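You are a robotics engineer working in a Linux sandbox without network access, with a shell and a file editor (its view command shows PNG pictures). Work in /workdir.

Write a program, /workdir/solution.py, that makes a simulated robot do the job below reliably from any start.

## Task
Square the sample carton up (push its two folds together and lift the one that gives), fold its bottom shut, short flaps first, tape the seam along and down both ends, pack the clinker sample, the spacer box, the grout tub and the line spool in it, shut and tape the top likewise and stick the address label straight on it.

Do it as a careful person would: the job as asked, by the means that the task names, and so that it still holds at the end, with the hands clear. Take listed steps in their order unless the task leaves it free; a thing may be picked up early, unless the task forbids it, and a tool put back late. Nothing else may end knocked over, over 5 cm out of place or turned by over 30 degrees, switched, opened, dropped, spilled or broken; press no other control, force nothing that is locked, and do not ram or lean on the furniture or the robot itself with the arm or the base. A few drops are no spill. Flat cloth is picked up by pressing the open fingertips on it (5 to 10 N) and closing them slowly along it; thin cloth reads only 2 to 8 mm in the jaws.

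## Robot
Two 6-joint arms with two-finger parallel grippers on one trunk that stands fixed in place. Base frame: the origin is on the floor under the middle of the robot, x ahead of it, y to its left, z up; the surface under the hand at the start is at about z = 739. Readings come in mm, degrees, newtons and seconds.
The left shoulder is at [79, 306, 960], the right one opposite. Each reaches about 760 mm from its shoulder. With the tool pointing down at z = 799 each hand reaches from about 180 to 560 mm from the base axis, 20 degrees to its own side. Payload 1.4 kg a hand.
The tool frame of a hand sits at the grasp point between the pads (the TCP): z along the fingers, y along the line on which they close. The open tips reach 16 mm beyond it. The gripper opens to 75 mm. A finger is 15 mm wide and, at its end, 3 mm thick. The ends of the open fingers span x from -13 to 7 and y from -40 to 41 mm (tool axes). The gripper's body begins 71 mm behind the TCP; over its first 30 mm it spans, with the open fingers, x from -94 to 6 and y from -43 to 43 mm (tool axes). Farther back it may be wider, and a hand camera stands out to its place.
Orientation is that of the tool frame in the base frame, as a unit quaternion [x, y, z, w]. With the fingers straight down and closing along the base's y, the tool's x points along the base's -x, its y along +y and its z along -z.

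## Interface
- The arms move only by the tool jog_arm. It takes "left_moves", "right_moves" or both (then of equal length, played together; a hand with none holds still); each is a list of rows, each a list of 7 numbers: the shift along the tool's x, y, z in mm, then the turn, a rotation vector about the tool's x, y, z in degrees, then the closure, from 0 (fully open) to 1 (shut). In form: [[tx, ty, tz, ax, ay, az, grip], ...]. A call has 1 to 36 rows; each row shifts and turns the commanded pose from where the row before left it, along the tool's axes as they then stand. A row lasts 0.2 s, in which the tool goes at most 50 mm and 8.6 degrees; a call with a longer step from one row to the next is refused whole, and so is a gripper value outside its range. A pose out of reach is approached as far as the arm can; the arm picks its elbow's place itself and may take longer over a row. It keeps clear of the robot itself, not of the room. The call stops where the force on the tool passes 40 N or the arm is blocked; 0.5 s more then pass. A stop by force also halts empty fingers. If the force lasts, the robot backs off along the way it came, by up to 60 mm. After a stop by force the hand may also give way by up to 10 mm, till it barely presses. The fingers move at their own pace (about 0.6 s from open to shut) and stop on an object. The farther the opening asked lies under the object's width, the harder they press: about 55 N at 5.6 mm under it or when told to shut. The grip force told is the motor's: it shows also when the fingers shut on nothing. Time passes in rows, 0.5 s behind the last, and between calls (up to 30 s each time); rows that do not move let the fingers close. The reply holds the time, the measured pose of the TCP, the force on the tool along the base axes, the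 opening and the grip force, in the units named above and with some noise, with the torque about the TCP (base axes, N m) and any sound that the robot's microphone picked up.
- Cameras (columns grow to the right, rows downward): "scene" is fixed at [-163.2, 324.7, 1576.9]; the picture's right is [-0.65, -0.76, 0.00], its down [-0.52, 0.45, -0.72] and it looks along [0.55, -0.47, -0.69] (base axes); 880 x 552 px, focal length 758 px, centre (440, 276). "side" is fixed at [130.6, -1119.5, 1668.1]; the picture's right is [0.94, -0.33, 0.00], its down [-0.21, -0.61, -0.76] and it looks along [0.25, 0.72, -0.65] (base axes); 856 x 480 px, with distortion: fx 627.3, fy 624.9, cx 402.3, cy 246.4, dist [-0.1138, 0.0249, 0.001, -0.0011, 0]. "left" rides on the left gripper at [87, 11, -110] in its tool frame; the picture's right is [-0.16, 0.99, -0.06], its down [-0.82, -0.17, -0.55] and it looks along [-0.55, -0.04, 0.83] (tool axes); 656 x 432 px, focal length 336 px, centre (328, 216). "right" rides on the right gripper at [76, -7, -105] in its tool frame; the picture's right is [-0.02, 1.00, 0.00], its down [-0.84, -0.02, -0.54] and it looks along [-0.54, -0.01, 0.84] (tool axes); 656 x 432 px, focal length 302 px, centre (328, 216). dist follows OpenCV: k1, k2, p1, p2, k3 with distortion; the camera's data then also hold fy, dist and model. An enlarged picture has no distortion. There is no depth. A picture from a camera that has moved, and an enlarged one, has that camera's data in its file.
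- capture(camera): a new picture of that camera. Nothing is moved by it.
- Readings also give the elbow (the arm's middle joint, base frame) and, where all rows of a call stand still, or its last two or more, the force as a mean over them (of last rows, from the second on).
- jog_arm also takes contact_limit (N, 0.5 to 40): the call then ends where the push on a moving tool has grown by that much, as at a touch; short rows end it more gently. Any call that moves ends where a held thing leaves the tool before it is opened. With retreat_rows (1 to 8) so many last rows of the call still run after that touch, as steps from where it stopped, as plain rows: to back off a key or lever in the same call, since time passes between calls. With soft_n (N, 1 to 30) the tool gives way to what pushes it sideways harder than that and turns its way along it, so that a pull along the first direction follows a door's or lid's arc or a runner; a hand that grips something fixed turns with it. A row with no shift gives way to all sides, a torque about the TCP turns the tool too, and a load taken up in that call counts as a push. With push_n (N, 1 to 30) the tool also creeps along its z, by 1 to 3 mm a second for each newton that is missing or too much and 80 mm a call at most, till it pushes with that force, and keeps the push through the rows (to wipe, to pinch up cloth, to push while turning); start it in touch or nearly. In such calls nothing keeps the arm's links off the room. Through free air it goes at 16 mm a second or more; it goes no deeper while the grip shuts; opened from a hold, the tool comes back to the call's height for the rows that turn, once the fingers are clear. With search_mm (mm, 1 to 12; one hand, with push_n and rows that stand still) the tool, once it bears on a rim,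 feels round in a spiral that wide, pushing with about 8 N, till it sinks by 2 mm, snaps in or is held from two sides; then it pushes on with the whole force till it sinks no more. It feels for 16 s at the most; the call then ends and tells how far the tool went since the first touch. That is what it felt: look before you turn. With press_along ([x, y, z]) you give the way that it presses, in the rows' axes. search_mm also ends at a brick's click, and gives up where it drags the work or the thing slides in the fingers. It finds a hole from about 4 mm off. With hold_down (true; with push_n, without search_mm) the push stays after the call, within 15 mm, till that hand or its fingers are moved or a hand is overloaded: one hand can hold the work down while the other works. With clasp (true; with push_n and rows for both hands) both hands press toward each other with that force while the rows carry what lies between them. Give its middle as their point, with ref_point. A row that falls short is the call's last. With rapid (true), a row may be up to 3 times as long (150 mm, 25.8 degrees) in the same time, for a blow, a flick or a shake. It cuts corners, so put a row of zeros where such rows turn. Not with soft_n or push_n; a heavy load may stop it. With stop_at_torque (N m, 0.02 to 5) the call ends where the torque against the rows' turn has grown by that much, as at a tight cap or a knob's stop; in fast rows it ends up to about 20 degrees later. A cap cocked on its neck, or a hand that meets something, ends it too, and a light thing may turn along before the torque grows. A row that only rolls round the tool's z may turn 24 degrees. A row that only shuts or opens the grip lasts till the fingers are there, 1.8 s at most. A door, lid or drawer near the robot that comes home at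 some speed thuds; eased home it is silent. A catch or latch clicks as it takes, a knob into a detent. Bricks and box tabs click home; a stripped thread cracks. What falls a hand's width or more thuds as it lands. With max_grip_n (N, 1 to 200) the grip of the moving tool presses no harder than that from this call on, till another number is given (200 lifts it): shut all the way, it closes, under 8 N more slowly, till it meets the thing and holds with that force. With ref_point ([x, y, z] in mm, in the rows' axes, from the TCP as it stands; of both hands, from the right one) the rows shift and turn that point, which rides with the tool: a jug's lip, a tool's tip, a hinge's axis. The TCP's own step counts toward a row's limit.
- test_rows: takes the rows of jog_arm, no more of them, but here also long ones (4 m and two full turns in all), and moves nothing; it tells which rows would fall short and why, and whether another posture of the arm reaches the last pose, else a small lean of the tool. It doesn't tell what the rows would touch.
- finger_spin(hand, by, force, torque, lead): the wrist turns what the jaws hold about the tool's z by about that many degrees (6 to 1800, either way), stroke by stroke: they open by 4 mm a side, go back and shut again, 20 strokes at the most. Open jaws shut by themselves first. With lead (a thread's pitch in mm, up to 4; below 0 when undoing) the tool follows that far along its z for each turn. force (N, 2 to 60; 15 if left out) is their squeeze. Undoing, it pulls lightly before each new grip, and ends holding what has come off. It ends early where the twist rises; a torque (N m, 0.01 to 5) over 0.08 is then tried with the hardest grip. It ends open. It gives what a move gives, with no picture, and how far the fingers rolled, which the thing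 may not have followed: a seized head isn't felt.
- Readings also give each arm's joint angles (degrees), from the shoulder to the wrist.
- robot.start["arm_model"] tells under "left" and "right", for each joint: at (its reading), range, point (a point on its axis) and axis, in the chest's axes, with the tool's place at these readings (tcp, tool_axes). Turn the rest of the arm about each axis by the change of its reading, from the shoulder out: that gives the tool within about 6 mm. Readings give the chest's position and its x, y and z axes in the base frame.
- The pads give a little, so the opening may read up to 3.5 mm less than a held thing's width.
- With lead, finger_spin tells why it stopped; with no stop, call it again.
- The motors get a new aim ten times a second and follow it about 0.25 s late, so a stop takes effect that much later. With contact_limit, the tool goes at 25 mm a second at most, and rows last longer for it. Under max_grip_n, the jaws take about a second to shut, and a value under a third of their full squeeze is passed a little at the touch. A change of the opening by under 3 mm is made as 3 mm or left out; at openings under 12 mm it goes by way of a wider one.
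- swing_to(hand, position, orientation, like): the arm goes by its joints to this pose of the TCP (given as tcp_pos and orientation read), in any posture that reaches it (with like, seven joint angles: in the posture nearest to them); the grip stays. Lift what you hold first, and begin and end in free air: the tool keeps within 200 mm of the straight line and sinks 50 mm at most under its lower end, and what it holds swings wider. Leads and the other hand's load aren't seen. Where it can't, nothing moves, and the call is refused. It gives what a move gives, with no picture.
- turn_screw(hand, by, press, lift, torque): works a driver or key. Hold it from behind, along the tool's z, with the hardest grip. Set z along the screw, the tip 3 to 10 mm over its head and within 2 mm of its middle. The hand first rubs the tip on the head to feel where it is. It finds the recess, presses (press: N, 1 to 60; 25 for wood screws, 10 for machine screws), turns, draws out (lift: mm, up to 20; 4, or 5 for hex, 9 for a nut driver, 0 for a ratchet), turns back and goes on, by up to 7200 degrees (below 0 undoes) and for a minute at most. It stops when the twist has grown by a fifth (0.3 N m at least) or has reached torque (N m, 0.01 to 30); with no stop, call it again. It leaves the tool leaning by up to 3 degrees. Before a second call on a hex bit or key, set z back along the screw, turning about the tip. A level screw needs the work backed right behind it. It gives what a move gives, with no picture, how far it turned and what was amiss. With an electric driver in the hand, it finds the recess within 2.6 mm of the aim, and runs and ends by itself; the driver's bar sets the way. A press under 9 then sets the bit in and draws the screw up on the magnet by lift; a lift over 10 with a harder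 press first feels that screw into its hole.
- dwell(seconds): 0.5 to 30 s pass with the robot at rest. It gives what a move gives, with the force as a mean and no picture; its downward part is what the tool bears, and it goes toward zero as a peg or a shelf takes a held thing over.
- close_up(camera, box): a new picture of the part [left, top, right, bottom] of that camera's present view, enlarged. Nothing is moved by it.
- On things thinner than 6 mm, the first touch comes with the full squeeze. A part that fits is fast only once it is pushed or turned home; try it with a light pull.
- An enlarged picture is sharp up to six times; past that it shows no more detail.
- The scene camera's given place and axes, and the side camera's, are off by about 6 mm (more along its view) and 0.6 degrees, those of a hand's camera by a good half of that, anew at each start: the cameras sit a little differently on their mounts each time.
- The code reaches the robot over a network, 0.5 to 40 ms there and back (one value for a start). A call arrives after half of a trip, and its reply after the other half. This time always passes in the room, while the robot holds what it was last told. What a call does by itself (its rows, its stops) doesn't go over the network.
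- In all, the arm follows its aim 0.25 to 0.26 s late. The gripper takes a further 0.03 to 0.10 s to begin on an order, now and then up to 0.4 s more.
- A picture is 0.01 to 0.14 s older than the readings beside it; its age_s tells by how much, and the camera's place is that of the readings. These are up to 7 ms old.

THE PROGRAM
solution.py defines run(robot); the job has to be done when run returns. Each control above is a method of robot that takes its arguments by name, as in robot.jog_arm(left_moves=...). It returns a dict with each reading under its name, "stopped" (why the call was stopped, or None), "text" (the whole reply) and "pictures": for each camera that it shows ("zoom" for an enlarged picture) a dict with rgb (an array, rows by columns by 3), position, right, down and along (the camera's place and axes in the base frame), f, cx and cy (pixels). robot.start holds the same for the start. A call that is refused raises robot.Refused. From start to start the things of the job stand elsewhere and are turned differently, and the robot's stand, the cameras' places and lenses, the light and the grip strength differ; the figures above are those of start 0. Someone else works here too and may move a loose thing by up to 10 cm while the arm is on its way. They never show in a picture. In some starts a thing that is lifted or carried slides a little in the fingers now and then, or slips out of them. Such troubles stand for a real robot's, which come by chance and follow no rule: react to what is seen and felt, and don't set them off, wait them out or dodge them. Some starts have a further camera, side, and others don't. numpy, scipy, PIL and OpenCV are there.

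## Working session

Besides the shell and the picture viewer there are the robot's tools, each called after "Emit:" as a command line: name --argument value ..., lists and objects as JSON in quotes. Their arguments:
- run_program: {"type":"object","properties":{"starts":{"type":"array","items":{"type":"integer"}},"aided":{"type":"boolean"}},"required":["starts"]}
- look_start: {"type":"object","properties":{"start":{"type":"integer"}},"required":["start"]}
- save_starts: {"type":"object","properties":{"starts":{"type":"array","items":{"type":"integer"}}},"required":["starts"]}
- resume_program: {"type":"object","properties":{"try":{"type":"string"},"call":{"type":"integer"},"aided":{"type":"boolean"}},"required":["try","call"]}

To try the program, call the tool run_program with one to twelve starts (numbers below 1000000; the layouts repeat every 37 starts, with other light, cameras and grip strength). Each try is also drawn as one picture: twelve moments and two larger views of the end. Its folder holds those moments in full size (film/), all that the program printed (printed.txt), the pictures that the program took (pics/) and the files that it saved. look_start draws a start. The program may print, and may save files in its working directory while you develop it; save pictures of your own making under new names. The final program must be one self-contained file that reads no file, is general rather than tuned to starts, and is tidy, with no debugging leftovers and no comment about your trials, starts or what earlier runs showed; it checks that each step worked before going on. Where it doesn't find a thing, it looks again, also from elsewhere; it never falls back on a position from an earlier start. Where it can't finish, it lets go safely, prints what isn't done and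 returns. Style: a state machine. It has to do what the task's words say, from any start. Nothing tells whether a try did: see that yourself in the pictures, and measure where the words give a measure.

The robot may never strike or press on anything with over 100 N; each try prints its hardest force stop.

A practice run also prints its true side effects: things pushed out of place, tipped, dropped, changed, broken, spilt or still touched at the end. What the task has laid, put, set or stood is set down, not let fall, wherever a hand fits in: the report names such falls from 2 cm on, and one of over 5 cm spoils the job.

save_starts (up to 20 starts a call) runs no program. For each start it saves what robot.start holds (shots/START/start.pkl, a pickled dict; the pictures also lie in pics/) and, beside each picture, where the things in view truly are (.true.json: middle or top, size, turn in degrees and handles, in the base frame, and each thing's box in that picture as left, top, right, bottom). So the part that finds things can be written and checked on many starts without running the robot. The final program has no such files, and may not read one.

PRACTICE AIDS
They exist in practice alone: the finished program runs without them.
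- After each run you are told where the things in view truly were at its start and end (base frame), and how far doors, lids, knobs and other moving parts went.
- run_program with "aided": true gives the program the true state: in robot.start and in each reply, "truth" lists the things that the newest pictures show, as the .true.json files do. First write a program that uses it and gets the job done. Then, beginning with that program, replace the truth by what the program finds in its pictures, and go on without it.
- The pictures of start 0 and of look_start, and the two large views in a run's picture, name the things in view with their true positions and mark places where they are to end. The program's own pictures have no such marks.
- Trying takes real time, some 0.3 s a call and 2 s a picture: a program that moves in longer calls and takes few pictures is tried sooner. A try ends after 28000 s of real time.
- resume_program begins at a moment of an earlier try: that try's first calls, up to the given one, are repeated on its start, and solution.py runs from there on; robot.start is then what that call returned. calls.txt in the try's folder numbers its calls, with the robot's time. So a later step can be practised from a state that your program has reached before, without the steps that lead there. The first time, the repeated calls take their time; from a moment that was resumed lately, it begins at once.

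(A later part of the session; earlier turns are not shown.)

```bash
cd /workdir && cat src/i_scene.py src/g_things.py
```

```text
# ---------------------------------------------------------------- the scene

LINE_OF_SIGHT = unit((-0.3, 0, 0.95))


class Scene:
    """Where the things are, as last seen, and the ways to look at them."""

    def __init__(self, rig):
        self.rig, self.places, self.views = rig, {}, []
        self.carton = self.edge = None

    def note(self, name, place, floor=0.0):
        self.places[name] = vec(*place)
        self.rig.things[name] = [block.moved(pose(floor * Z)) for block in KINDS[name].shape(*place)]
        if name == CARTON:
            self.carton = Carton(*place, True, False, 2)

    def note_carton(self, carton):
        self.carton, self.rig.things[CARTON] = carton, carton.blocks()

    def survey(self):
        """Look over the bench from many sides, calibrate on these views and find the bench in them."""
        rig, views, postures = self.rig, [], []
        rig.things = {"unseen": [Block(pose((600, 0, -39)), (900, 2000, 340)), Block(pose((820, 0, 111)), (400, 2000, 500))]}
        rig.right.travel(rig.right.chain.forward(vec(*SURVEY["right"][-1])), 0)
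        for hand in rig.hands:
            for joints in SURVEY[hand.side]:
                hand.travel(hand.chain.forward(vec(*joints)), 0)
                hand.move(hand.aim)
                views.append(rig.see(hand.side))
                postures.append([rig.left.joints, rig.right.joints])
        for y in (130, -200, -530):
            views += rig.close_ups(vec(480, y, 0), 270)
        calibrate(rig, views, postures + postures[-1:] * (len(views) - len(postures)))
        self.edge = placed(*scan(bench_edge, (), np.arange(-14, 14, 0.5), views,
                                 lambda grid: (abs(grid[..., 1] + 200) < 3) & (grid[..., 0] < 430))[0])
        self.note_bench()
        return views

    def note_bench(self):
        """The bench counts as a little lower than it is; a slanted wall stands for all that is at its back."""
        backdrop = self.edge @ pose((400, 0, 0), rot(35 * Y)) @ pose((100, 0, 150))
        self.rig.things = {"bench": [Block(self.edge @ pose((400, 0, -60)), (800, 2000, 100))],
                           "backdrop": [Block(backdrop, (200, 2000, 400))]}

    def clear_of(self, points, *but):
        """How far each point is from the nearest known thing on the bench."""
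        blocks = self.rig.obstacles("bench", "backdrop", *but)
        return np.min([np.full(points.shape[:-1], 999.0), *(block.distance(points) for block in blocks)], axis=0)

    def find(self, name, views, radius=math.inf, least=0.35):
        """Look for a thing in these views within a radius of its last place; tell whether it was found."""
        kind, last = KINDS[name], self.places.get(name)
        sizes = kind.sizes if last is None else last[3:]
        spread = [4, 4, 0.7 * np.ptp(kind.yaws[:2]), *(0.06 * (last is None) * size for size in sizes)]
        others = self.rig.obstacles("bench", "backdrop", name)

        def allowed(grid):
            coarse = self.clear_of(grid[::4, ::4] * (1, 1, 0) + 20 * Z, name) > 5
            near = True if last is None else np.linalg.norm(grid[..., :2] - last[:2], axis=-1) < radius
            return cv2.resize(np.uint8(coarse), grid.shape[1::-1]) * near * (apply(inverse(self.edge), grid)[..., 0] > 0)

        def fitted(guess):
            middle = vec(*guess[:2], 20)
            nearest = sorted((view for view in views if view.frames(middle)), key=lambda view: view.scale(middle))
            return fit(kind.shape, [*guess, *sizes], spread, nearest[:6], others)

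        def fits():
            if last is not None:
                yield fitted(last[:3])
            yield from map(fitted, scan(kind.shape, sizes, kind.yaws, views, allowed))

        best, quality = best_of(fits(), lambda result: result[1], math.inf if last is None else 0.45)
        self.quality = quality
        if quality > least:
            self.note(name, best[0])
        return quality > least

    def review(self, names):
        """Note which of these things new pictures plainly show elsewhere; tell whether there are any."""
        views, moved = self.glance(vec(450, -170, 20), 400), False
        for name in names:
            last, carton = self.places[name], self.carton
            if self.find(name, views, 130, 0.42) and norm(self.places[name][:2] - last[:2]) > 9:
                moved = True
            else:
                self.note(name, last)
                self.carton = carton
        return moved

    def viewpoint(self, hand, point, distance, turn=0, pitch=15):
        """A free pose from which the hand's camera looks at a point."""
        bearing = hand.bearing(point) + turn
        poses = (pose(point, pointing(bearing + aside, pitch + up)) @ pose(-hand.camera[:3, 3] - far * distance * LINE_OF_SIGHT)
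                 for far in (1, 1.3, 0.85) for aside in (0, -25, 25, -50, 50) for up in (0, 15, -15, 30))
        return choose(poses, lambda tool: min(hand.margin([tool]), ball_clearance(hand.sweep([tool]), hand.other.body())),
                      "look at the work", enough=30, least=10)

    def look(self, hand, point, *stance):
        hand.travel(self.viewpoint(hand, point, *stance))
        hand.move(hand.aim)
        return self.rig.see(hand.side)

    def locate(self, name, hand):
        """Find a thing again, first from where the hand is and then from elsewhere; tell how far it has moved."""
        last = self.places.get(name, vec(460, 300 * hand.way - 100))
        middle = vec(*last[:2], 20)
        views = [self.rig.see(hand.side), *self.rig.close_ups(middle, 250)]
        for turn, radius in ((0, 130), (35, 160), (-35, 250), (None, math.inf)):
            if self.find(name, views, radius):
                return norm(self.places[name][:2] - last[:2])
            if turn is not None:
                views.append(self.look(hand, middle, 380, turn))
        raise Trouble(f"the {name} is not to be seen")

    def glance(self, centre, radius):
        """New pictures from where the hands are and from the fixed cameras."""
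        return [*(self.rig.see(side) for side in SIDES), *self.rig.close_ups(centre, radius)]

    def track(self, shift=6.0, turn=2.5, corner=0.0, flaps=0.0, unknown=(), rivals=()):
        """Correct the carton's state by new pictures and tell whether it was found.

        The numbers tell how unsure each part of the state is; unknown flaps may stand at any angle;
        rivals are quite other states that it may be in.
        """
        self.views = self.glance(self.carton.frame[:3, 3], 260)
        spread = vec(shift, shift, turn, corner, flaps, flaps, flaps, flaps)
        cartons = [self.carton, *rivals]
        carton, quality = self.best_fit(cartons, spread)
        if quality < 0.38:
            offsets = itertools.product(range(-120, 121, 48), range(-120, 121, 48), (0, -20, 20))
            starts = (start.moved(start.place + offset) for offset, start in itertools.product(offsets, cartons))
            elsewhere = self.best_fit([self.best_fit(starts, (16, 16, 8, 0, 0, 0, 0, 0))[0]], spread)
            if elsewhere[1] > quality + 0.07:
                carton, quality = elsewhere
        self.quality = quality
        if quality > 0.28:
            self.note_carton(carton)
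            for k in unknown:
                self.expect({k: self.flap_angle(k)})
        return quality > 0.28

    def best_fit(self, cartons, spread):
        """Of some guesses at the carton, the one that can be fitted best to the last views, fitted, and how well."""
        others = self.rig.obstacles("bench", "backdrop", CARTON)

        def fitted(old):
            def carton_at(x, y, yaw, corner, *flaps):
                return Carton(x, y, yaw, old.lying, old.sealed, corner, flaps)

            state, quality = fit(lambda *state: carton_at(*state).blocks(), (*old.place, old.corner, *old.flaps), spread, self.views, others)
            return carton_at(*state), quality

        return max(map(fitted, cartons), key=lambda result: result[1])

    def flap_angle(self, k, benefit=0.08):
        """The angle at which a flap shows best; the expected one has the benefit of the doubt."""
        others = self.carton.blocks()
        del others[k]
        fits = (fit(lambda angle: [self.carton.flap(k, angle)], [start], [2], self.views, others) for start in range(-18, 91, 6))
        return max((quality + benefit * (abs(angle - self.carton.flaps[k]) < 12), angle) for (angle,), quality in fits)[1]

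    def contrast(self, spot, aside, outward):
        """How much a spot of the carton stands out from the card beside it in the last views that face it; None if unseen."""
        points = apply(self.carton.frame, np.outer((-1, 0, 1), aside)[:, None] + np.outer(range(-6, 7, 3), X) + spot)
        colours = [contrasts(view.colours(points)).mean(1) for view in self.views
                   if unit(apply(inverse(self.carton.frame), view.frame[:3, 3]) - spot) @ outward > (0.05 if outward[2] else 0.3)
                   and in_sight(view, points.reshape(-1, 3), self.rig.obstacles("bench", "backdrop")).all()]
        return max((min(norm(middle - one), norm(middle - other)) for one, middle, other in colours), default=None)

    def covered(self, spots, aside, outward=Z):
        """For each of the spots that is in sight, whether something other than card shows there."""
        return [value > 0.075 for value in (self.contrast(spot, aside, outward) for spot in spots) if value is not None]

    def tape_shows(self):
        """Whether the last views show tape along the seam, and whether on each end wall, as far as that is in sight."""
        top = self.covered([(0, y, TOP + 2) for y in range(-90, 91, 30)], 45 * X)
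        ends = (self.covered([(0, way * (END + 3), z) for z in (24, 30)], 45 * X, way * Y) for way in (1, -1))
        return 2 * sum(top) > len(top), *(any(end) or not end for end in ends)

    def label_shows(self):
        return any(self.covered([(x, y, TOP + 2) for x in (-40, -55) for y in (-20, 0, 20)], 85 * Y))

    def label_place(self, expected, spread):
        """The label's middle and turn (x, y, yaw) on the carton, if the last views show it near a pose, else None."""
        def blocks(*miss):
            return [Block(expected @ pose(miss[:3], rot(miss[3:])), (76, 114, 1))]

        miss, quality = fit(blocks, np.zeros(6), spread, self.views)
        seen_label(self, expected, miss, quality, blocks(*miss))
        return (*(inverse(self.carton.frame) @ blocks(*miss)[0].frame)[:2, 3], miss[5]) if quality > 0.3 else None

    def read_flaps(self):
        """Take the angles of all flaps from the last views; what lies under a folded flap is shut, and likely so under tape."""
        self.expect(dict.fromkeys(range(4), 90))
        front = self.flap_angle(FRONT, 0.15 * self.tape_shows()[0])
        self.expect({FRONT: front, BACK: front})
        self.expect({BACK: self.flap_angle(BACK, 0.15 if front > 72 else 0.05)})
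        for k in (LEFT, RIGHT) * int(self.carton.flaps[2:].max() < 22):
            self.expect({k: self.flap_angle(k, 0)})

    def expect(self, angles):
        """Take some flaps (number: angle) to stand otherwise."""
        old = self.carton
        self.note_carton(Carton(*old.place, old.lying, old.sealed, old.corner, [angles.get(*flap) for flap in enumerate(old.flaps)]))


# ---------------------------------------------------------------- the things

def placed(x, y, yaw, z=0.0):
    return pose((x, y, z), rot(yaw * Z))


def cuboid(colour, x, y, yaw, length, width, height):
    return [Block(placed(x, y, yaw, height / 2), (length, width, height), colour)]


def drum(colour, core, share, x, y, yaw, diameter, height):
    """A cylinder whose top shows a smaller circle."""
    return [Block(placed(x, y, yaw, height / 2), (diameter, height), colour),
            Block(placed(x, y, yaw, height - 1), (share * diameter, 2), core)]


HANDLE, ROLLER = vec(-128, -28, 0), vec(106, -59, 0)


def tape_gun(x, y, yaw):
    """The gun on its side, by the middle of its roll; x points from the handle toward the head."""
    frame = placed(x, y, yaw, 29)
    return [Block(frame, (108, 48), "orange"), Block(frame, (75, 50), "red"),
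            Block(frame @ pose(HANDLE), (120, 19, 30), "red"), Block(frame @ pose(ROLLER), (24, 52), "dark")]


def gun_balls():
    """The gun as balls in its own frame."""
    return np.vstack([[(27 * cos(a), 27 * sin(a), 0, 29) for a in range(0, 360, 45)],
                      string_of_balls(HANDLE - 48 * X, HANDLE + 48 * X, 14, 5),
                      string_of_balls(ROLLER - 16 * Z, ROLLER + 16 * Z, 12, 3), [(72, -36, 0, 22)]])


def feeder(x, y, yaw):
    """The label feeder, by the middle of its label; x points from the label's free end into the feeder."""
    return [Block(placed(x, y, yaw, 75), (115, 77, 1), "white"),
            Block(placed(x, y, yaw, 37) @ pose(30 * X), (109, 118, 74), "dark")]


def bench_edge(x, y, yaw):
    return [Block(placed(x, y, yaw), (1, 900, 1))]


LEFT, RIGHT, FRONT, BACK = range(4)


class Carton:
    """The carton's shape. Its frame sits in the middle of the tube: z to the end in work, y to the left wall.

    Flaps are listed left, right, front, back; 0 degrees is in line with the wall and 90 is shut.
    """

    def __init__(self, x, y, yaw, lying, sealed, corner=90.0, flaps=(0, 0, 0, 0)):
        self.place, self.lying, self.sealed, self.corner, self.flaps = vec(x, y, yaw), lying, sealed, corner, vec(*flaps)
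        self.across = vec(sin(corner), -cos(corner), 0)
        if lying:
            self.frame = placed(x, y, yaw, 4) @ pose(axes=rot(-90 * Y)) @ pose(80 * self.across)
        else:
            self.frame = placed(x, y, yaw, 54.5 if sealed else 130.5)

    def moved(self, place):
        return Carton(*place, self.lying, self.sealed, self.corner, self.flaps)

    def wall(self, k):
        """The frame in the middle of a wall: x outward, z as the carton's."""
        side = vec(-self.across[1], self.across[0], 0)
        middle, outward = ((110 * Y, side), (-110 * Y, -side), (-80 * self.across, -X), (80 * self.across, X))[k]
        return self.frame @ pose(middle + 2 * outward, axes_zx(Z, outward))

    def flap(self, k, angle, end=1):
        length, hinge = (154, 46.5) if k < 2 else (214, 50.5)
        return Block(self.wall(k) @ pose((-2, 0, end * hinge), rot(-end * angle * Y)) @ pose((2, 0, end * 40)), (4, length, 80))

    def blocks(self):
        """The flaps in work, the walls, and the other flaps unless it stands on them shut."""
        return ([self.flap(k, angle) for k, angle in enumerate(self.flaps)]
                + [Block(self.wall(k), (4, 160, 93) if k < 2 else (4, 220, 101)) for k in range(4)]
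                + [self.flap(k, 90 * self.sealed, -1) for k in range(4) if self.lying or not self.sealed])


def flat_carton(x, y, yaw):
    return Carton(x, y, yaw, True, False, 2).blocks()


Kind = collections.namedtuple("Kind", "shape sizes yaws")
HALF_TURN = range(0, 180, 10)
KINDS = {
    "sample carton": Kind(flat_carton, (), range(-60, 61, 2)),
    "label feeder": Kind(feeder, (), range(-48, 49, 6)),
    "tape gun": Kind(tape_gun, (), range(-120, 121, 3)),
    "spare roll": Kind(functools.partial(drum, "orange", None, 0.74), (103, 49), [0]),
    "crayon pack": Kind(functools.partial(cuboid, "yellow"), (151, 60, 22), HALF_TURN),
    "grout tub": Kind(functools.partial(drum, "blue", "blue", 0.82), (54, 38), [0]),
    "line spool": Kind(functools.partial(drum, None, "orange", 0.8), (52, 37), [0]),
    "spacer box": Kind(functools.partial(cuboid, "green"), (80, 48, 35), HALF_TURN),
    "clinker sample": Kind(functools.partial(cuboid, "brick"), (115, 52, 25), HALF_TURN),
}
```

```bash
cd /workdir && cat src/d_rig.py
```

```text
# ---------------------------------------------------------------- motion

Aim = collections.namedtuple("Aim", "tool give")


def as_aim(target):
    return target if isinstance(target, Aim) else Aim(target, np.zeros(6))


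def whole(legs):
    return [aim for leg in legs.values() for aim in leg]


class Hand:
    """One arm. Its targets are true tool poses, or aims that also exert a force."""

    FRICTION = vec(0.15, 0.3, 0.22, 0.2, 0.27, 0.25)

    def __init__(self, rig, side, start):
        self.rig, self.side, self.way = rig, side, 1 if side == "left" else -1
        self.model, self.chain = (Chain(start["arm_model"][side], vec(*start["chest position"])) for _ in range(2))
        self.chain.base = pose(-BENCH_HEIGHT * Z)
        self.take(start)
        self.camera = inverse(self.read) @ camera_pose(start["pictures"][side])
        self.mount = np.eye(4)
        self.jaws = self.width
        self.load, self.weight, self.load_centre = np.zeros((0, 4)), 0.0, np.zeros(3)
        self.start_from_here()

    def take(self, reply):
        self.read = pose(reply[self.side + "_tcp_pos"], Rotation.from_quat(reply[self.side + "_orientation"]).as_matrix())
        self.joints = np.array(reply[self.side + "_joint angles"])[Chain.USED]
        self.force = np.array(reply.get(self.side + "_mean force", reply[self.side + "_wrist_force"]))
        self.width = reply[self.side + "_gripper_width"]

    def start_from_here(self):
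        self.command, self.aim, self.lead = self.read, Aim(self.tool, -self.sag(self.tool)), np.zeros(6)

    def carry(self, balls=(), weight=0.0, centre=(0, 0, 0)):
        """Tell what the hand holds: its balls, its weight and where that acts, in the tool frame."""
        tool, give = self.aim.tool, self.aim.give + self.sag(self.aim.tool)
        self.load, self.weight, self.load_centre = np.reshape(balls, (-1, 4)), weight, centre
        self.aim = Aim(tool, give - self.sag(tool))

    def sag(self, tool):
        return self.pushing(tool, apply(tool, self.load_centre), self.weight * Z).give if self.weight else np.zeros(6)

    @property
    def other(self):
        return self.rig.right if self is self.rig.left else self.rig.left

    @property
    def tool(self):
        """Where the tool truly is."""
        return self.chain.forward(self.joints + self.chain.droop(self.joints))

    def bearing(self, point):
        """The heading from the arm's foot to a point."""
        return heading(point - apply(self.chain.base, self.chain.foot))

    def shape(self, width=None):
        lens = self.camera[:3, 3] - 7 * self.camera[:3, 2]
        width = max(self.width, self.jaws) if width is None else width
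        return np.vstack([[(*lens, 17)], string_of_balls(lens, vec(5, 0, -115), 7, 8)[2:], hand_balls(round(width)), self.load])

    def body(self):
        return self.chain.balls(self.joints, self.shape())

    def pushing(self, tool, point, force):
        return Aim(tool, self.chain.give(self.chain.solve(tool)[0], point, force))

    def lag(self, spot, way):
        """How far a spot of the hand stays behind its aim along a way, and the force that would take it there."""
        point = apply(self.aim.tool, spot)
        distance = (point - apply(self.tool, spot)) @ way
        return distance, distance / (1000 * np.radians(self.pushing(self.aim.tool, point, way).give) ** 2 @ Chain.STIFFNESS)

    def readings_for(self, tool):
        joints, spare = self.chain.solve(tool)
        if spare < -8:
            raise Trouble(f"the {self.side} hand cannot reach {tool[:3, 3].round()}")
        return joints - self.chain.droop(joints)

    def command_for(self, joints, aim):
        low, high = self.model.range.T
        joints = joints + aim.give + self.sag(aim.tool)
        return self.model.forward(np.clip(joints, np.maximum(low + 1, vec(-180, -180, 22, -180, 0, -180)), high - 1))

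    def rows_to(self, aim, count):
        """Rows (command, aim, lead) to an aim; each joint is led on by as much as its friction holds it back."""
        start, out = self.aim, []
        before = self.readings_for(start.tool)
        for share in np.linspace(0, 1, count + 1)[1:]:
            self.aim = Aim(blend(start.tool, aim.tool, share), start.give + share * (aim.give - start.give))
            joints = self.readings_for(self.aim.tool)
            self.lead = np.clip(self.lead + joints - before,
                                np.minimum(self.lead, -self.FRICTION), np.maximum(self.lead, self.FRICTION))
            out.append((self.command_for(joints + self.lead, self.aim), self.aim, self.lead))
            before = joints
        return out

    def steps(self, commands):
        """The robot's rows that lead through these commands."""
        steps = [inverse(a) @ b for a, b in zip([self.command, *commands], commands)]
        return [np.round([*step[:3, 3], *turn_of(step), np.clip(1 - self.jaws / 75, 0, 1)], 7).tolist() for step in steps]

    def move(self, *targets, **how):
        return self.rig.move({self: targets}, **how)

    def settle(self):
        """In free air, take out the error that friction has left."""
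        for gain in (1.0, 0.8):
            error = gap(self.tool, self.aim.tool)[0]
            if error < 1.8:
                break
            self.lead = self.lead + gain * min(1, 10 / error) * (self.readings_for(self.aim.tool) - self.joints)
            self.move(self.aim, hold=1)

    def grip(self, width, force=200.0, hold=1):
        self.jaws = width
        return self.move(self.aim, hold=hold, max_grip_n=force)

    def clearance(self, joints, blocks=None, width=None):
        """Room around the arm in one posture or a stack of them."""
        balls = self.chain.balls(joints, self.shape(width))
        return np.minimum(block_clearance(balls, self.rig.obstacles() if blocks is None else blocks),
                          block_clearance(balls[..., :-3, :], trunk(self.chain.base)) - 15)

    def margin(self, targets, blocks=None, width=None):
        """How well the arm can take all these poses: its least room in mm, a degree to a joint's end counting as 3."""
        postures, least = [], math.inf
        for target in targets:
            joints, spare = self.chain.solve(as_aim(target).tool)
            if spare < 0:
                return spare - 100
            postures.append(joints)
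            least = min(least, 3 * spare)
        return min(least, self.clearance(np.array(postures), blocks, width).min())

    def choose(self, ways, purpose, width=0, beside=()):
        """The first way (name of a leg: its targets) of working on the carton that the arm can take well.

        Beside are targets that the other hand has to go through while this one presses.
        """
        blocks = self.rig.obstacles("backdrop", CARTON)

        def score(legs):
            margin = self.margin(whole(legs), blocks, width)
            if beside and margin > -3:
                margin = min(margin, ball_clearance(self.sweep(legs["press"], width), self.other.sweep(beside)) - 12)
            if beside and margin > -3 and self.rig.arms_meet(self, legs["press"][-1:], beside):
                margin = -math.inf
            return margin

        return choose(ways, score, purpose)

    def sweep(self, targets, width=None):
        """The balls that the arm fills at all of these targets."""
        return np.vstack(self.chain.balls([self.chain.solve(as_aim(target).tool)[0] for target in targets], self.shape(width)))

    def free_room(self, berth, joints):
        """Room around the arm, with so many times the berth given to the other one."""
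        return np.minimum(self.clearance(joints), ball_clearance(self.chain.balls(joints, self.shape()), self.other.body()) / berth)

    def travel(self, target, jaws=None, step=35.0):
        """Go to a pose round all known obstacles; a swing on the spot then rids the command of the rows' summed errors."""
        tool = as_aim(target).tool
        if jaws is not None:
            self.jaws = jaws
        self.lead = np.clip(self.lead, -self.FRICTION, self.FRICTION)
        for margin, berth in ((30, 1.8), (30, 3), (12, 3.5), (12, 7), (12, 1)):
            ends = (self.chain.solve(end)[0] for end in (self.aim.tool, tool))
            way = route(self.chain, *ends, functools.partial(self.free_room, berth), margin)
            if way is not None:
                with contextlib.suppress(Hindrance):
                    self.move(*self.chain.forward(way[:-1]), tool, step=step)
                    break
        else:
            raise Trouble(f"the {self.side} hand finds no free way to {tool[:3, 3].round()}")
        with contextlib.suppress(Trouble):
            self.rig.call("swing_to", hand=self.side, position=self.command[:3, 3].tolist(),
                          orientation=Rotation.from_matrix(self.command[:3, :3]).as_quat().tolist(),
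                          like=np.insert(self.joints, 2, 0).tolist())

    def reach(self, targets, jaws):
        """Travel to the first target and go on straight, coming to rest exactly on the last."""
        self.travel(targets[0], jaws)
        self.move(*targets[1:], step=12)
        self.settle()

    def leave(self, targets, step=12):
        """Draw back from the carton, and make sure that it does not come along."""
        self.move(*targets, step=step, hold=1)
        if gap(self.tool, self.aim.tool)[0] > 14:
            raise Trouble(f"the {self.side} hand is caught")

    def back_off(self):
        """Stop pressing, let go of a flap and draw back into free air."""
        self.move(self.tool, step=10)
        if self.jaws == 0 and self.width > 1.2 and not len(self.load):
            self.grip(24, hold=2)
        ways = [shifted(self.aim.tool, up * Z - back * self.aim.tool[:3, 2])
                for back, up in ((60, 20), (45, 45), (0, 70), (60, 0), (25, 10), (0, 25))]
        if self.clearance(self.joints) < 25:
            self.move(choose(ways, lambda way: self.margin([way]), "draw back", least=-60), step=10)


class Rig:
    """Both arms, the cameras and the things (name: blocks) that the arms have to keep off."""

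    def __init__(self, robot):
        self.robot = robot
        self.left, self.right = self.hands = [Hand(self, side, robot.start) for side in SIDES]
        self.fixed = {name: View(name, picture, shifted(camera_pose(picture), -BENCH_HEIGHT * Z), [])
                      for name, picture in robot.start["pictures"].items() if name not in SIDES}
        self.things = {}

    def obstacles(self, *but):
        return [block for name, blocks in self.things.items() if name not in but for block in blocks]

    def call(self, control, **arguments):
        try:
            reply = getattr(self.robot, control)(**arguments)
        except self.robot.Refused as refusal:
            raise Trouble(f"{control} was refused: {refusal}") from None
        for hand in self.hands:
            if hand.side + "_tcp_pos" in reply:
                hand.take(reply)
        return reply

    def move(self, paths, step=35.0, turn=7.0, hold=0, **options):
        """Lead one hand or both (hand: targets) straight from target to target, in step; tell what was heard."""
        before = {hand: (hand.aim, hand.lead) for hand in paths}
        rows = {hand: [] for hand in paths}
        try:
            for targets in zip(*paths.values()):
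                aims = dict(zip(paths, map(as_aim, targets)))
                gaps = [gap(*(hand.command_for(hand.readings_for(a.tool), a) for a in (hand.aim, aim)))
                        for hand, aim in aims.items()]
                count = max(1, *(math.ceil(max(way / step, angle / turn)) for way, angle in gaps))
                for hand, aim in aims.items():
                    rows[hand] += hand.rows_to(aim, count)
        finally:
            for hand in paths:
                hand.aim, hand.lead = before[hand]
        rows = {hand: part + part[-1:] * hold for hand, part in rows.items()}
        return "".join(self.jog({hand: part[first:first + 36] for hand, part in rows.items()}, options)
                       for first in range(0, len(rows[hand]), 36))

    def arms_meet(self, hand, first, then):
        """Whether the arms would meet if a hand went through some targets and the other one then through its own."""
        paths = {hand: first + first[-1:] * len(then), hand.other: [hand.other.aim] * len(first) + then}
        moves = {hand.side + "_moves": hand.steps([hand.command_for(hand.readings_for(aim.tool), aim) for aim in path])
                 for hand, path in paths.items()}
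        return "other arm" in self.call("test_rows", **moves)["text"]

    def jog(self, rows, options):
        moves = {hand.side + "_moves": hand.steps([row[0] for row in part]) for hand, part in rows.items()}
        verdict = self.call("test_rows", **moves)["text"]
        if "fall short" in verdict:
            raise Hindrance(verdict)
        reply = self.call("jog_arm", **moves, **options)
        stop = reply["stopped"] or next((key for key in reply if "out of reach" in key), None)
        for hand, part in rows.items():
            hand.command, hand.aim, hand.lead = part[-1]
            if stop:
                hand.start_from_here()
        if stop:
            raise Trouble(stop)
        return str(reply.get("heard", ""))

    def view_of(self, camera, picture):
        if camera in SIDES:
            hand = self.hands[SIDES.index(camera)]
            correction = hand.tool @ hand.mount @ inverse(hand.model.forward(hand.joints))
        else:
            correction = self.fixed[camera].frame @ inverse(self.fixed[camera].told)
        return View(camera, picture, correction @ camera_pose(picture), [hand.body() for hand in self.hands])

    def see(self, camera):
        return self.view_of(camera, self.call("capture", camera=camera)["pictures"][camera])

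    def close_ups(self, centre, radius):
        """Enlarged pictures of a ball of space from the fixed cameras."""
        views = []
        for camera, whole in self.fixed.items():
            middle, reach, size = whole.project(centre), radius / whole.scale(centre), whole.rgb.shape[1::-1]
            box = np.clip([middle - reach, middle + reach], 0, size).astype(int)
            if (box[1] - box[0]).min() > max(16, 0.6 * reach):
                reply = self.call("close_up", camera=camera, box=box.ravel().tolist())
                views.append(self.view_of(camera, reply["pictures"]["zoom"]))
        return views
```

```bash
cd /workdir && cat src/h_poses.py && cat tools/ed.py && cat tools/dry.py
```

```text
# ---------------------------------------------------------------- ways of the hands

TIP = vec(-3, 0, 16)
TOP, END = 54.5, 114.0
CLASP = vec(-66, 0, 34)
LABEL = (-37.0, 0.0)
HELD_LABEL = pose((LABEL[0], 9, TOP + 74), rot(40 * X))


def touching(hand, point, axes, force=(0, 0, 0), spot=TIP):
    """The aim that puts a spot of the hand on a point and exerts a force there."""
    tool = pose(point - axes[:3, :3] @ spot, axes)
    return hand.pushing(tool, point, np.asarray(force, float)) if any(force) else as_aim(tool)


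def on(hand, frame, point, axes, down=0.0, spot=TIP):
    """The same with the point and the axes given in a frame, pressing downward."""
    return touching(hand, apply(frame, point), frame[:3, :3] @ axes, -down * Z, spot)


def on_flap(box, across, y, aside, roll, droop=0, out=0):
    """The tool's pose on the back flap while that is in line with its wall."""
    return box @ pose(80 * across + vec(2, y, 110 + out), rot(droop * Y) @ pointing(-90, aside, roll))


def raising(lying, upright, y, aside, roll, droop, lean):
    """The way of a hand that takes a lying carton by its upper flap, rolls it upright and leaves it.

    The fingers start drooping against the flap and end leaning outward; the flap bends to suit.
    """
    foot = vec(-84, 0, -upright.frame[2, 3])
    path = [on_flap(lying.frame, lying.across, y, aside, roll, droop, 50 - droop / 2)]
    for angle in range(0, 91, 10):
        frame = blend(lying.frame @ about(foot, 90 * Y), upright.frame, min(1, angle / 60)) @ about(foot, (angle - 90) * Y)
        tool = on_flap(frame, lying.across, y, aside, roll, max(0, droop - angle) + min(0, 90 - angle - lean))
        path.append(shifted(tool, 6 * (0 < angle < 90) * Z))
    return path + [on_flap(upright.frame, upright.across, y, aside, roll, -lean - 8, 52)]


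def clasping(hand, stages):
    """The legs of clasping the carton by its end walls and leading it through stages (frame, point of touch, lean).

    The open hand sits astride a front corner, its outer finger pressing on the end wall.
    """
    def at(box, point, lean, force=0, out=0, back=0):
        axes = rot(-lean * Y) @ pointing(-90 * hand.way, 27, -90 * hand.way)
        point = apply(box, point + hand.way * (END + out) * Y + back * rot(-lean * Y)[:, 2])
        return touching(hand, point, box[:3, :3] @ axes, force * (0.1 * Z - hand.way * box[:3, 1]),
                        TIP + 37.5 * hand.way * np.sign(axes[1, 1]) * Y)

    first, last = stages[0], stages[-1]
    return {"reach": [at(*first, 0, 25, 30), at(*first, 0, 12)], "clasp": [at(*first), at(*first, 6)],
            "lead": [at(*stage, 6) for stage in stages[1:]], "leave": [at(*last), at(*last, 0, 15), at(*last, 0, 25, 45)]}


def tipping(hand, box, pull, first, last):
    """The legs of pulling the carton's far edge near and rolling it over that edge; the hand's lean goes from first to last."""
    def point(angle):
        slide = np.interp(angle, (0, 40, 70, 90), (0, pull, pull, 210))
        return apply(about((84, 0, -130.5), angle * Y), CLASP) + (-slide, 0.6 * min(angle, 40), 0)

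    return clasping(hand, [(box, point(angle), max(first - angle, last)) for angle in range(0, 91, 10)])


def shoving(hand, start, goal, lean):
    """The legs of sliding the clasped carton from one frame to another."""
    return clasping(hand, [(blend(start, goal, share), CLASP, lean) for share in (0, 0.5, 1)])


def pinching(hand, box, way, angle, y, aside, up=0, force=(0, 0, 0)):
    """The aim at which a hand, leaning aside, has a long flap (way: 1 back, -1 front) from above."""
    flap = box @ pose((80 * way, 0, 50.5), rot(-angle * way * Y))
    return touching(hand, apply(flap, (2 * way, y, 54 + up)), flap[:3, :3] @ pointing(-90, aside), force)


def towing(hand, start, goal, drag, *grip):
    """The legs of drawing the carton by a long flap from one frame to another."""
    def at(box, *more):
        return pinching(hand, box, *grip, *more)

    way = (at(goal).tool - at(start).tool)[:3, 3]
    return {"reach": [at(start, 46), at(start)],
            "draw": [*(at(blend(start, goal, share), 0, drag * way / max(norm(way), 8)) for share in (0.5, 1)), at(goal)],
            "leave": [at(goal, 46)]}


def spreading(hand, carton, y, aside):
    """The legs of bending a long flap outward: the back one for the left hand, the front one for the right."""
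    def at(angle, up=0, force=0):
        return pinching(hand, carton.frame, hand.way, angle, y, aside, up, hand.way * force * carton.frame[:3, 0])

    return {"reach": [at(0, 46), at(0)], "press": [at(-10, 0, 1.5), at(-22, 0, 2.5)], "ease": [at(-8)], "leave": [at(-8, 46)]}


def shearing(hand, carton, y, aside):
    """The legs of leading a skewed upright carton, by the same flaps, so far the other way that it springs back square."""
    def at(corner, up=0, force=0):
        box = carton.frame @ pose(80 * hand.way * vec(sin(corner) - 1, -cos(corner), 0) + 50 * min(cos(corner), 0) * Y)
        return pinching(hand, box, hand.way, 0, y, aside, up, hand.way * force * box[:3, :3] @ (cos(corner), sin(corner), 0))

    return {"reach": [at(carton.corner, 46), at(carton.corner)], "press": [at(corner, 0, 2.5) for corner in (90, 105, 120, 137)],
            "ease": [at(112, 0, 1), at(88)], "leave": [at(88, 46)]}


UNPINCHING = ((67, 46, 14), (74, 28, 22), (82, 10, 30), (90, 0, 34))  # the flap's angle, the hand's tilt, the jaws' width


def short_fold(hand, box, way, start, pitch):
    """The legs of folding a short flap (way: 1 left, -1 right): pinched at first, then pressed by the outer finger."""
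    def at(angle, tilt, width=34, down=0, reach=60):
        point = apply(pose((0, 112 * way, 46.5), rot(angle * way * X)), (-25, 2 * way * (width > 0), reach))
        return on(hand, box, point, rot(tilt * way * X) @ pointing(0, pitch), down, TIP + way * width / 2 * Y)

    return {"reach": [at(start, start, 0, reach=110), at(start, start, 0)],
            "fold": [at(angle, angle, 0, 3) for angle in np.linspace(start, 60, 5)[1:]],
            "open": [at(*stage, 5) for stage in UNPINCHING],
            "press": [at(100, 0, down=6), at(113, 0, down=6)],
            "leave": [at(90, 0), at(66, 0), at(30, 0, reach=115)]}


def long_fold(hand, box, way, start, pitch):
    """The legs of folding a long flap (way: 1 back, -1 front), pinched at its left corner.

    The hand leaves still pressing down, so that the lower finger's rough side stays off the flap.
    """
    def at(angle, down=0, out=0, width=4):
        axes = pointing(-90, pitch)
        return on(hand, box @ pose((80 * way, 0, 50.5), rot(-angle * way * Y)), vec(way * width / 2, 76, 53) - out * axes[:, 2], axes, down)

    angles = np.linspace(start, 76, 8)
    return {"reach": [at(start, 0, 62), at(start)], "begin": [at(angle, 4) for angle in angles[:4]],
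            "fold": [at(angle, 5) for angle in angles[4:]], "open": [at(76, 5, 0, 24)],
            "leave": [at(77, 4, 18, 24), at(77, 0, 40, 24), at(72, 0, 56, 24)]}


def ironing(hand, box, lean):
    """The legs of keeping both short flaps down with the fingers' slanted backs."""
    def at(y, height, down=0):
        axes = rot(-max(lean, lean - 11 + 0.16 * height - 0.17 * y) * Y) @ pointing(90, 33, 180)
        return on(hand, box, (-8, y, 50.5 + height), axes, down, vec(-53, 0, -22))

    return {"reach": [at(-50, 115), at(0, 25), at(0, -5, 5)], "leave": [at(0, 20), at(-50, 60), at(-90, 110)]}


def keeping(hand, box, lean):
    """The legs of keeping the long flaps down at their right ends: first the back one, then both with a finger on each."""
    def at(x, height, down=0):
        axes = rot(-(lean + 0.3 * max(0, height - 20)) * Y) @ pointing(90, 15 - lean * x / 120, 180)
        return on(hand, box, (x, -76, TOP + height), axes, down, TIP - 10 * X)

    x = max(24, 15 + lean)
    return {"reach": [at(x, 45), at(x, 20 - x / 4), at(x, 20 - x / 4, 5)], "back": [at(x, 0, 12)], "lift": [at(x, 6), at(x, 42)],
            "spread": [at(0, 42)], "both": [at(0, 20), at(0, 18, 6)], "shut": [at(0, 4, 18)]}


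def forking(hand, box, pitch):
    """The legs of holding both long flaps shut from the left."""
    def at(y, height, down=0):
        return on(hand, box, (0, y, TOP + height), pointing(-90, pitch + (y - 60) / 4), down, TIP + 10 * X)

    return {"reach": [at(130, 45), at(60, 25)], "press": [at(60, 0, down) for down in (3, 11, 19)],
            "leave": [at(60, 0), at(66, 15), at(130, 45)]}


def pressing(hand, box, spot, axes, force):
    """The legs of pressing the shut fingers on a spot of the carton's top."""
    def at(height, down=0):
        return on(hand, box, (*spot, TOP + height), axes, down, TIP - np.clip(100 * axes[2], (-10, -3, 0), (10, 3, 0)))

    return {"reach": [at(30), at(8)], "press": [at(0, down) for down in np.linspace(0, force, 4)], "leave": [at(0), at(30)]}


def taping(hand, box, grip, skew, drag=0.4):
    """The legs of rolling the gun up the right wall, along the seam and down the left wall, and of tipping its blade in.

    The gun may be held a little askew, which keeps the arms apart if the carton is turned.
    """
    def at(y, z, facing, lean, force=0, off=0, pull=drag):
        normal, ahead = vec(0, sin(facing), cos(facing)), vec(0, cos(facing), -sin(facing))
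        gun = box @ pose(vec(0, y, z) + (12 + off) * normal, rot(skew * Z) @ rot(-lean * X) @ axes_zx(-X, -Z)) @ pose(-ROLLER)
        return hand.pushing(gun @ shifted(grip, -29 * Z), apply(gun, ROLLER), box[:3, :3] @ (pull * (force > 0) * ahead - force * normal))

    return {"reach": [at(-END, 25, -90, -28, off=40), at(-END, 0, -90, -30, off=12)],
            "stick": [at(-END, 0, -90, -30), at(-END, 0, -90, -30, 5.5, pull=0)],
            "urge": [at(-END, z, -90, -30 - z / 4, 5.5 + z / 6) for z in (5, 10, 15)],
            "begin": [at(-END, 30, -90, -30, 5), *(at(-END, TOP, facing, 6 + 0.4 * facing, 2) for facing in (-90, -60, -30, 0)),
                      at(-100, TOP, 0, 6, 6), at(-20, TOP, 0, 0, 6)],
            "along": [at(60, TOP, 0, 40, 6), at(100, TOP, 0, 59, 5)],
            "edge": [at(END + 11, TOP, 0, 59, 1.5)],
            "end": [at(END, 45, 90, 59, 1), at(END, 40, 90, 59, 5), at(END, 2, 90, 57, 5)],
            "cut": [at(END, z, 90, lean, 3.5, max(0, 42 - lean) / 2)
                    for z, lean in ((-6, 48), (-12, 41), (-16, 37), (-8, 35), (-2, 32), (4, 29), (12, 27))],
            "leave": [at(END, -2, 90, 40, off=24), at(END, 110, 90, 30, off=24), at(-60, TOP, 0, 0, off=50)]}


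def peeling(hand, place, pitch, twist):
    """The legs of taking the label by its free end and peeling it off the feeder; twist turns the tool against the label."""
    def at(x, z):
        return on(hand, placed(*place, 75), (x, 0, z), pointing(0, pitch) @ twist)

    return {"reach": [at(-88, 22), at(-70, 8), at(-44, 0)], "peel": [at(-42, 15), at(-35, 40), at(-20, 70), at(-10, 100), at(-10, 140)]}


def laying(hand, box, pitch, twist):
    """The legs of laying the label beside the seam, far end first, and of drawing the fingers out from under it."""
    def at(y, height):
        return on(hand, box, (LABEL[0], y, TOP + height), pointing(-90, pitch) @ twist)

    return {"reach": [at(44, 100)], "lay": [at(44 - height ** 2 / 220, height) for height in (55, 40, 25, 12, 5)],
            "open": [at(44, 9)], "leave": [at(100, 9), at(150, 45)]}
def sub(p,a,b,n=1):
    import glob
    p=glob.glob('/workdir/src/%s*.py'%p)[0] if '/' not in p else p
    s=open(p).read(); assert a in s,(p,a); open(p,'w').write(s.replace(a,b) if n==0 else s.replace(a,b,n))
def between(p,a,b,new):
    import glob
    p=glob.glob('/workdir/src/%s*.py'%p)[0] if '/' not in p else p
    s=open(p).read(); i=s.index(a); j=s.index(b,i+1) if b else len(s); open(p,'w').write(s[:i]+new+s[j:])
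# kinematic dry run of the job on layouts: dry.py [-v] [layouts]
import sys,os; os.environ['OMP_NUM_THREADS']='1'; sys.path[:0]=['/workdir/tools','/workdir']
from mock import *
import pickle, time, traceback
from multiprocessing import Pool
LAY=pickle.load(open('/workdir/tmp/lay.pkl','rb')); LAY=LAY if isinstance(LAY,dict) else dict(enumerate(LAY)); V='-v' in sys.argv; OUT=[]
S.print=lambda *a:OUT.append(' '.join(map(str,a))) if V else None
def survey(self):
    for h in self.rig.hands: h.chain.base=S.about(h.chain.foot-739*S.Z,-1*S.Y)@S.pose(-739*S.Z); h.start_from_here()
    self.edge=S.placed(*LAY[K]['edge']); self.note_bench(); return []
def find(self,name,views,*a):
    if name not in self.places:
        p=LAY[K][name]
        if name=='crayon pack' and p[1]<LAY[K]['label feeder'][1]+120: return False
        if len(p)==5: p=p*[1,1,0,1,1]
        self.note(name,p)
    return True
S.Scene.survey=survey; S.Scene.find=find; S.Scene.track=lambda self,*a,**k:True; S.Porter.true_grip=lambda s,t:t.grip
S.Rig.see=lambda *a:None; S.Rig.close_ups=lambda *a:[]
_grip=S.Hand.grip; _take=S.Porter.take; HELD={}
def take(self,t):
    name,hand=t[:2]
    HELD[hand.side]=S.handling(name,self.scene.places[name]).width; OUT.append(hand.side[0].upper()+':'+name.split()[-1][:3]+'/%d'%round(np.degrees(np.arcsin(abs(t.take[2,1]))))*int(name==S.GUN)); return _take(self,t)
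S.Porter.take=take
_t=S.Hand.take
def t(self,r):
    _t(self,r)
    if getattr(self,'jaws',9)<1: self.width=HELD.get(self.side,3); HELD[self.side+'x']=1
    elif HELD.pop(self.side+'x',0): HELD.pop(self.side,0)
S.Hand.take=t
_ch=S.choose
def choose(options,score,purpose,enough=15.,least=-3.):
    b,top=S.best_of(options,score,enough)
    if top<min(enough,5): OUT.append('[%s %d]'%(purpose,top))
    if top<least: raise S.Trouble('no room')
    return b
S.choose=choose
_ap=S.Porter.approach
def ap(self,name,pl):
    t=_ap(self,name,pl)
    if t.margin<8: OUT.append('[%d]'%t.margin)
    return t
S.Porter.approach=ap
exec(open('/workdir/tools/dry_extra.py').read())
def from_run(d):
    import glob
    T=S.load(sorted(glob.glob('/workdir/runs/*_start%s/p*.pkl'%d))[0])['things']; P=dict(LAY[int(d)%37])
    for n,B in T.items():
        f=B[0].frame
        if n in S.KINDS and n!=S.CARTON: P[n]=S.vec(*f[:2,3],S.heading(f[:3,0]),*({5:2*B[0].half[1:],6:2*B[0].half}.get(len(P[n]),())))
    f=T['bench'][0].frame@S.pose((-400,0,0)); P['edge']=(*f[:2,3],S.heading(f[:3,0])); return P
def jittered(k):
    r=S.np.random.default_rng(k); P={n:S.np.array(p,float) for n,p in LAY[k%37].items()}; g=r.uniform(-8,8,2)
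    for n,p in P.items(): p[:2]+=g; p[3:]*=r.uniform(.97,1.04)
    if r.random()<.5:
        n=r.choice([*S.LOADS,S.GUN,S.CARTON,S.CARTON])
        for _ in range(50):
            a=r.uniform(0,360); p=P[n].copy(); p[:2]+=r.uniform(30,100)*S.vec(S.cos(a),S.sin(a)); o=S.outline(S.KINDS[n].shape(*p)); x=S.carried(S.inverse(S.placed(*P['edge'])),o)[:,0]
            if 5<x.min() and x.max()<370 and S.block_clearance(o*(1,1,0,1)+(0,0,3,0),[b for m in P if m in S.KINDS and m!=n for b in S.KINDS[m].shape(*P[m])])>6: OUT.append('{%s%s}'%(n[:5],S.I(p[:2]-P[n][:2]))); P[n]=p; break
    return P
def one(k):
    OUT.clear(); global K; K=k
    if k<0: LAY[k]=from_run(-k)
    if k>36: LAY[k]=jittered(k)
    tag=''.join(OUT); OUT.clear(); HELD.clear(); r=Rb(abs(k)%37); t0=time.time()
    try: S.run(r)
    except S.Trouble as e: OUT.append('FAIL '+'>'.join(f.name for f in traceback.extract_tb(e.__traceback__) if f.name not in('one','run','_','<lambda>','choose','ap'))+': '+str(e))
    return f"{k}{tag} n{r._n} {time.time()-t0:.0f}s W{S.WORK_PLACES.index(S.JOB.work_place)} "+('\n' if V else ' ').join(OUT)
if __name__=='__main__':
    ks=[int(a) for a in sys.argv[1:] if a!='-v'] or range(37)
    for o in (Pool(2).imap(one,ks) if len(ks)>1 else map(one,ks)): print(o)
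```

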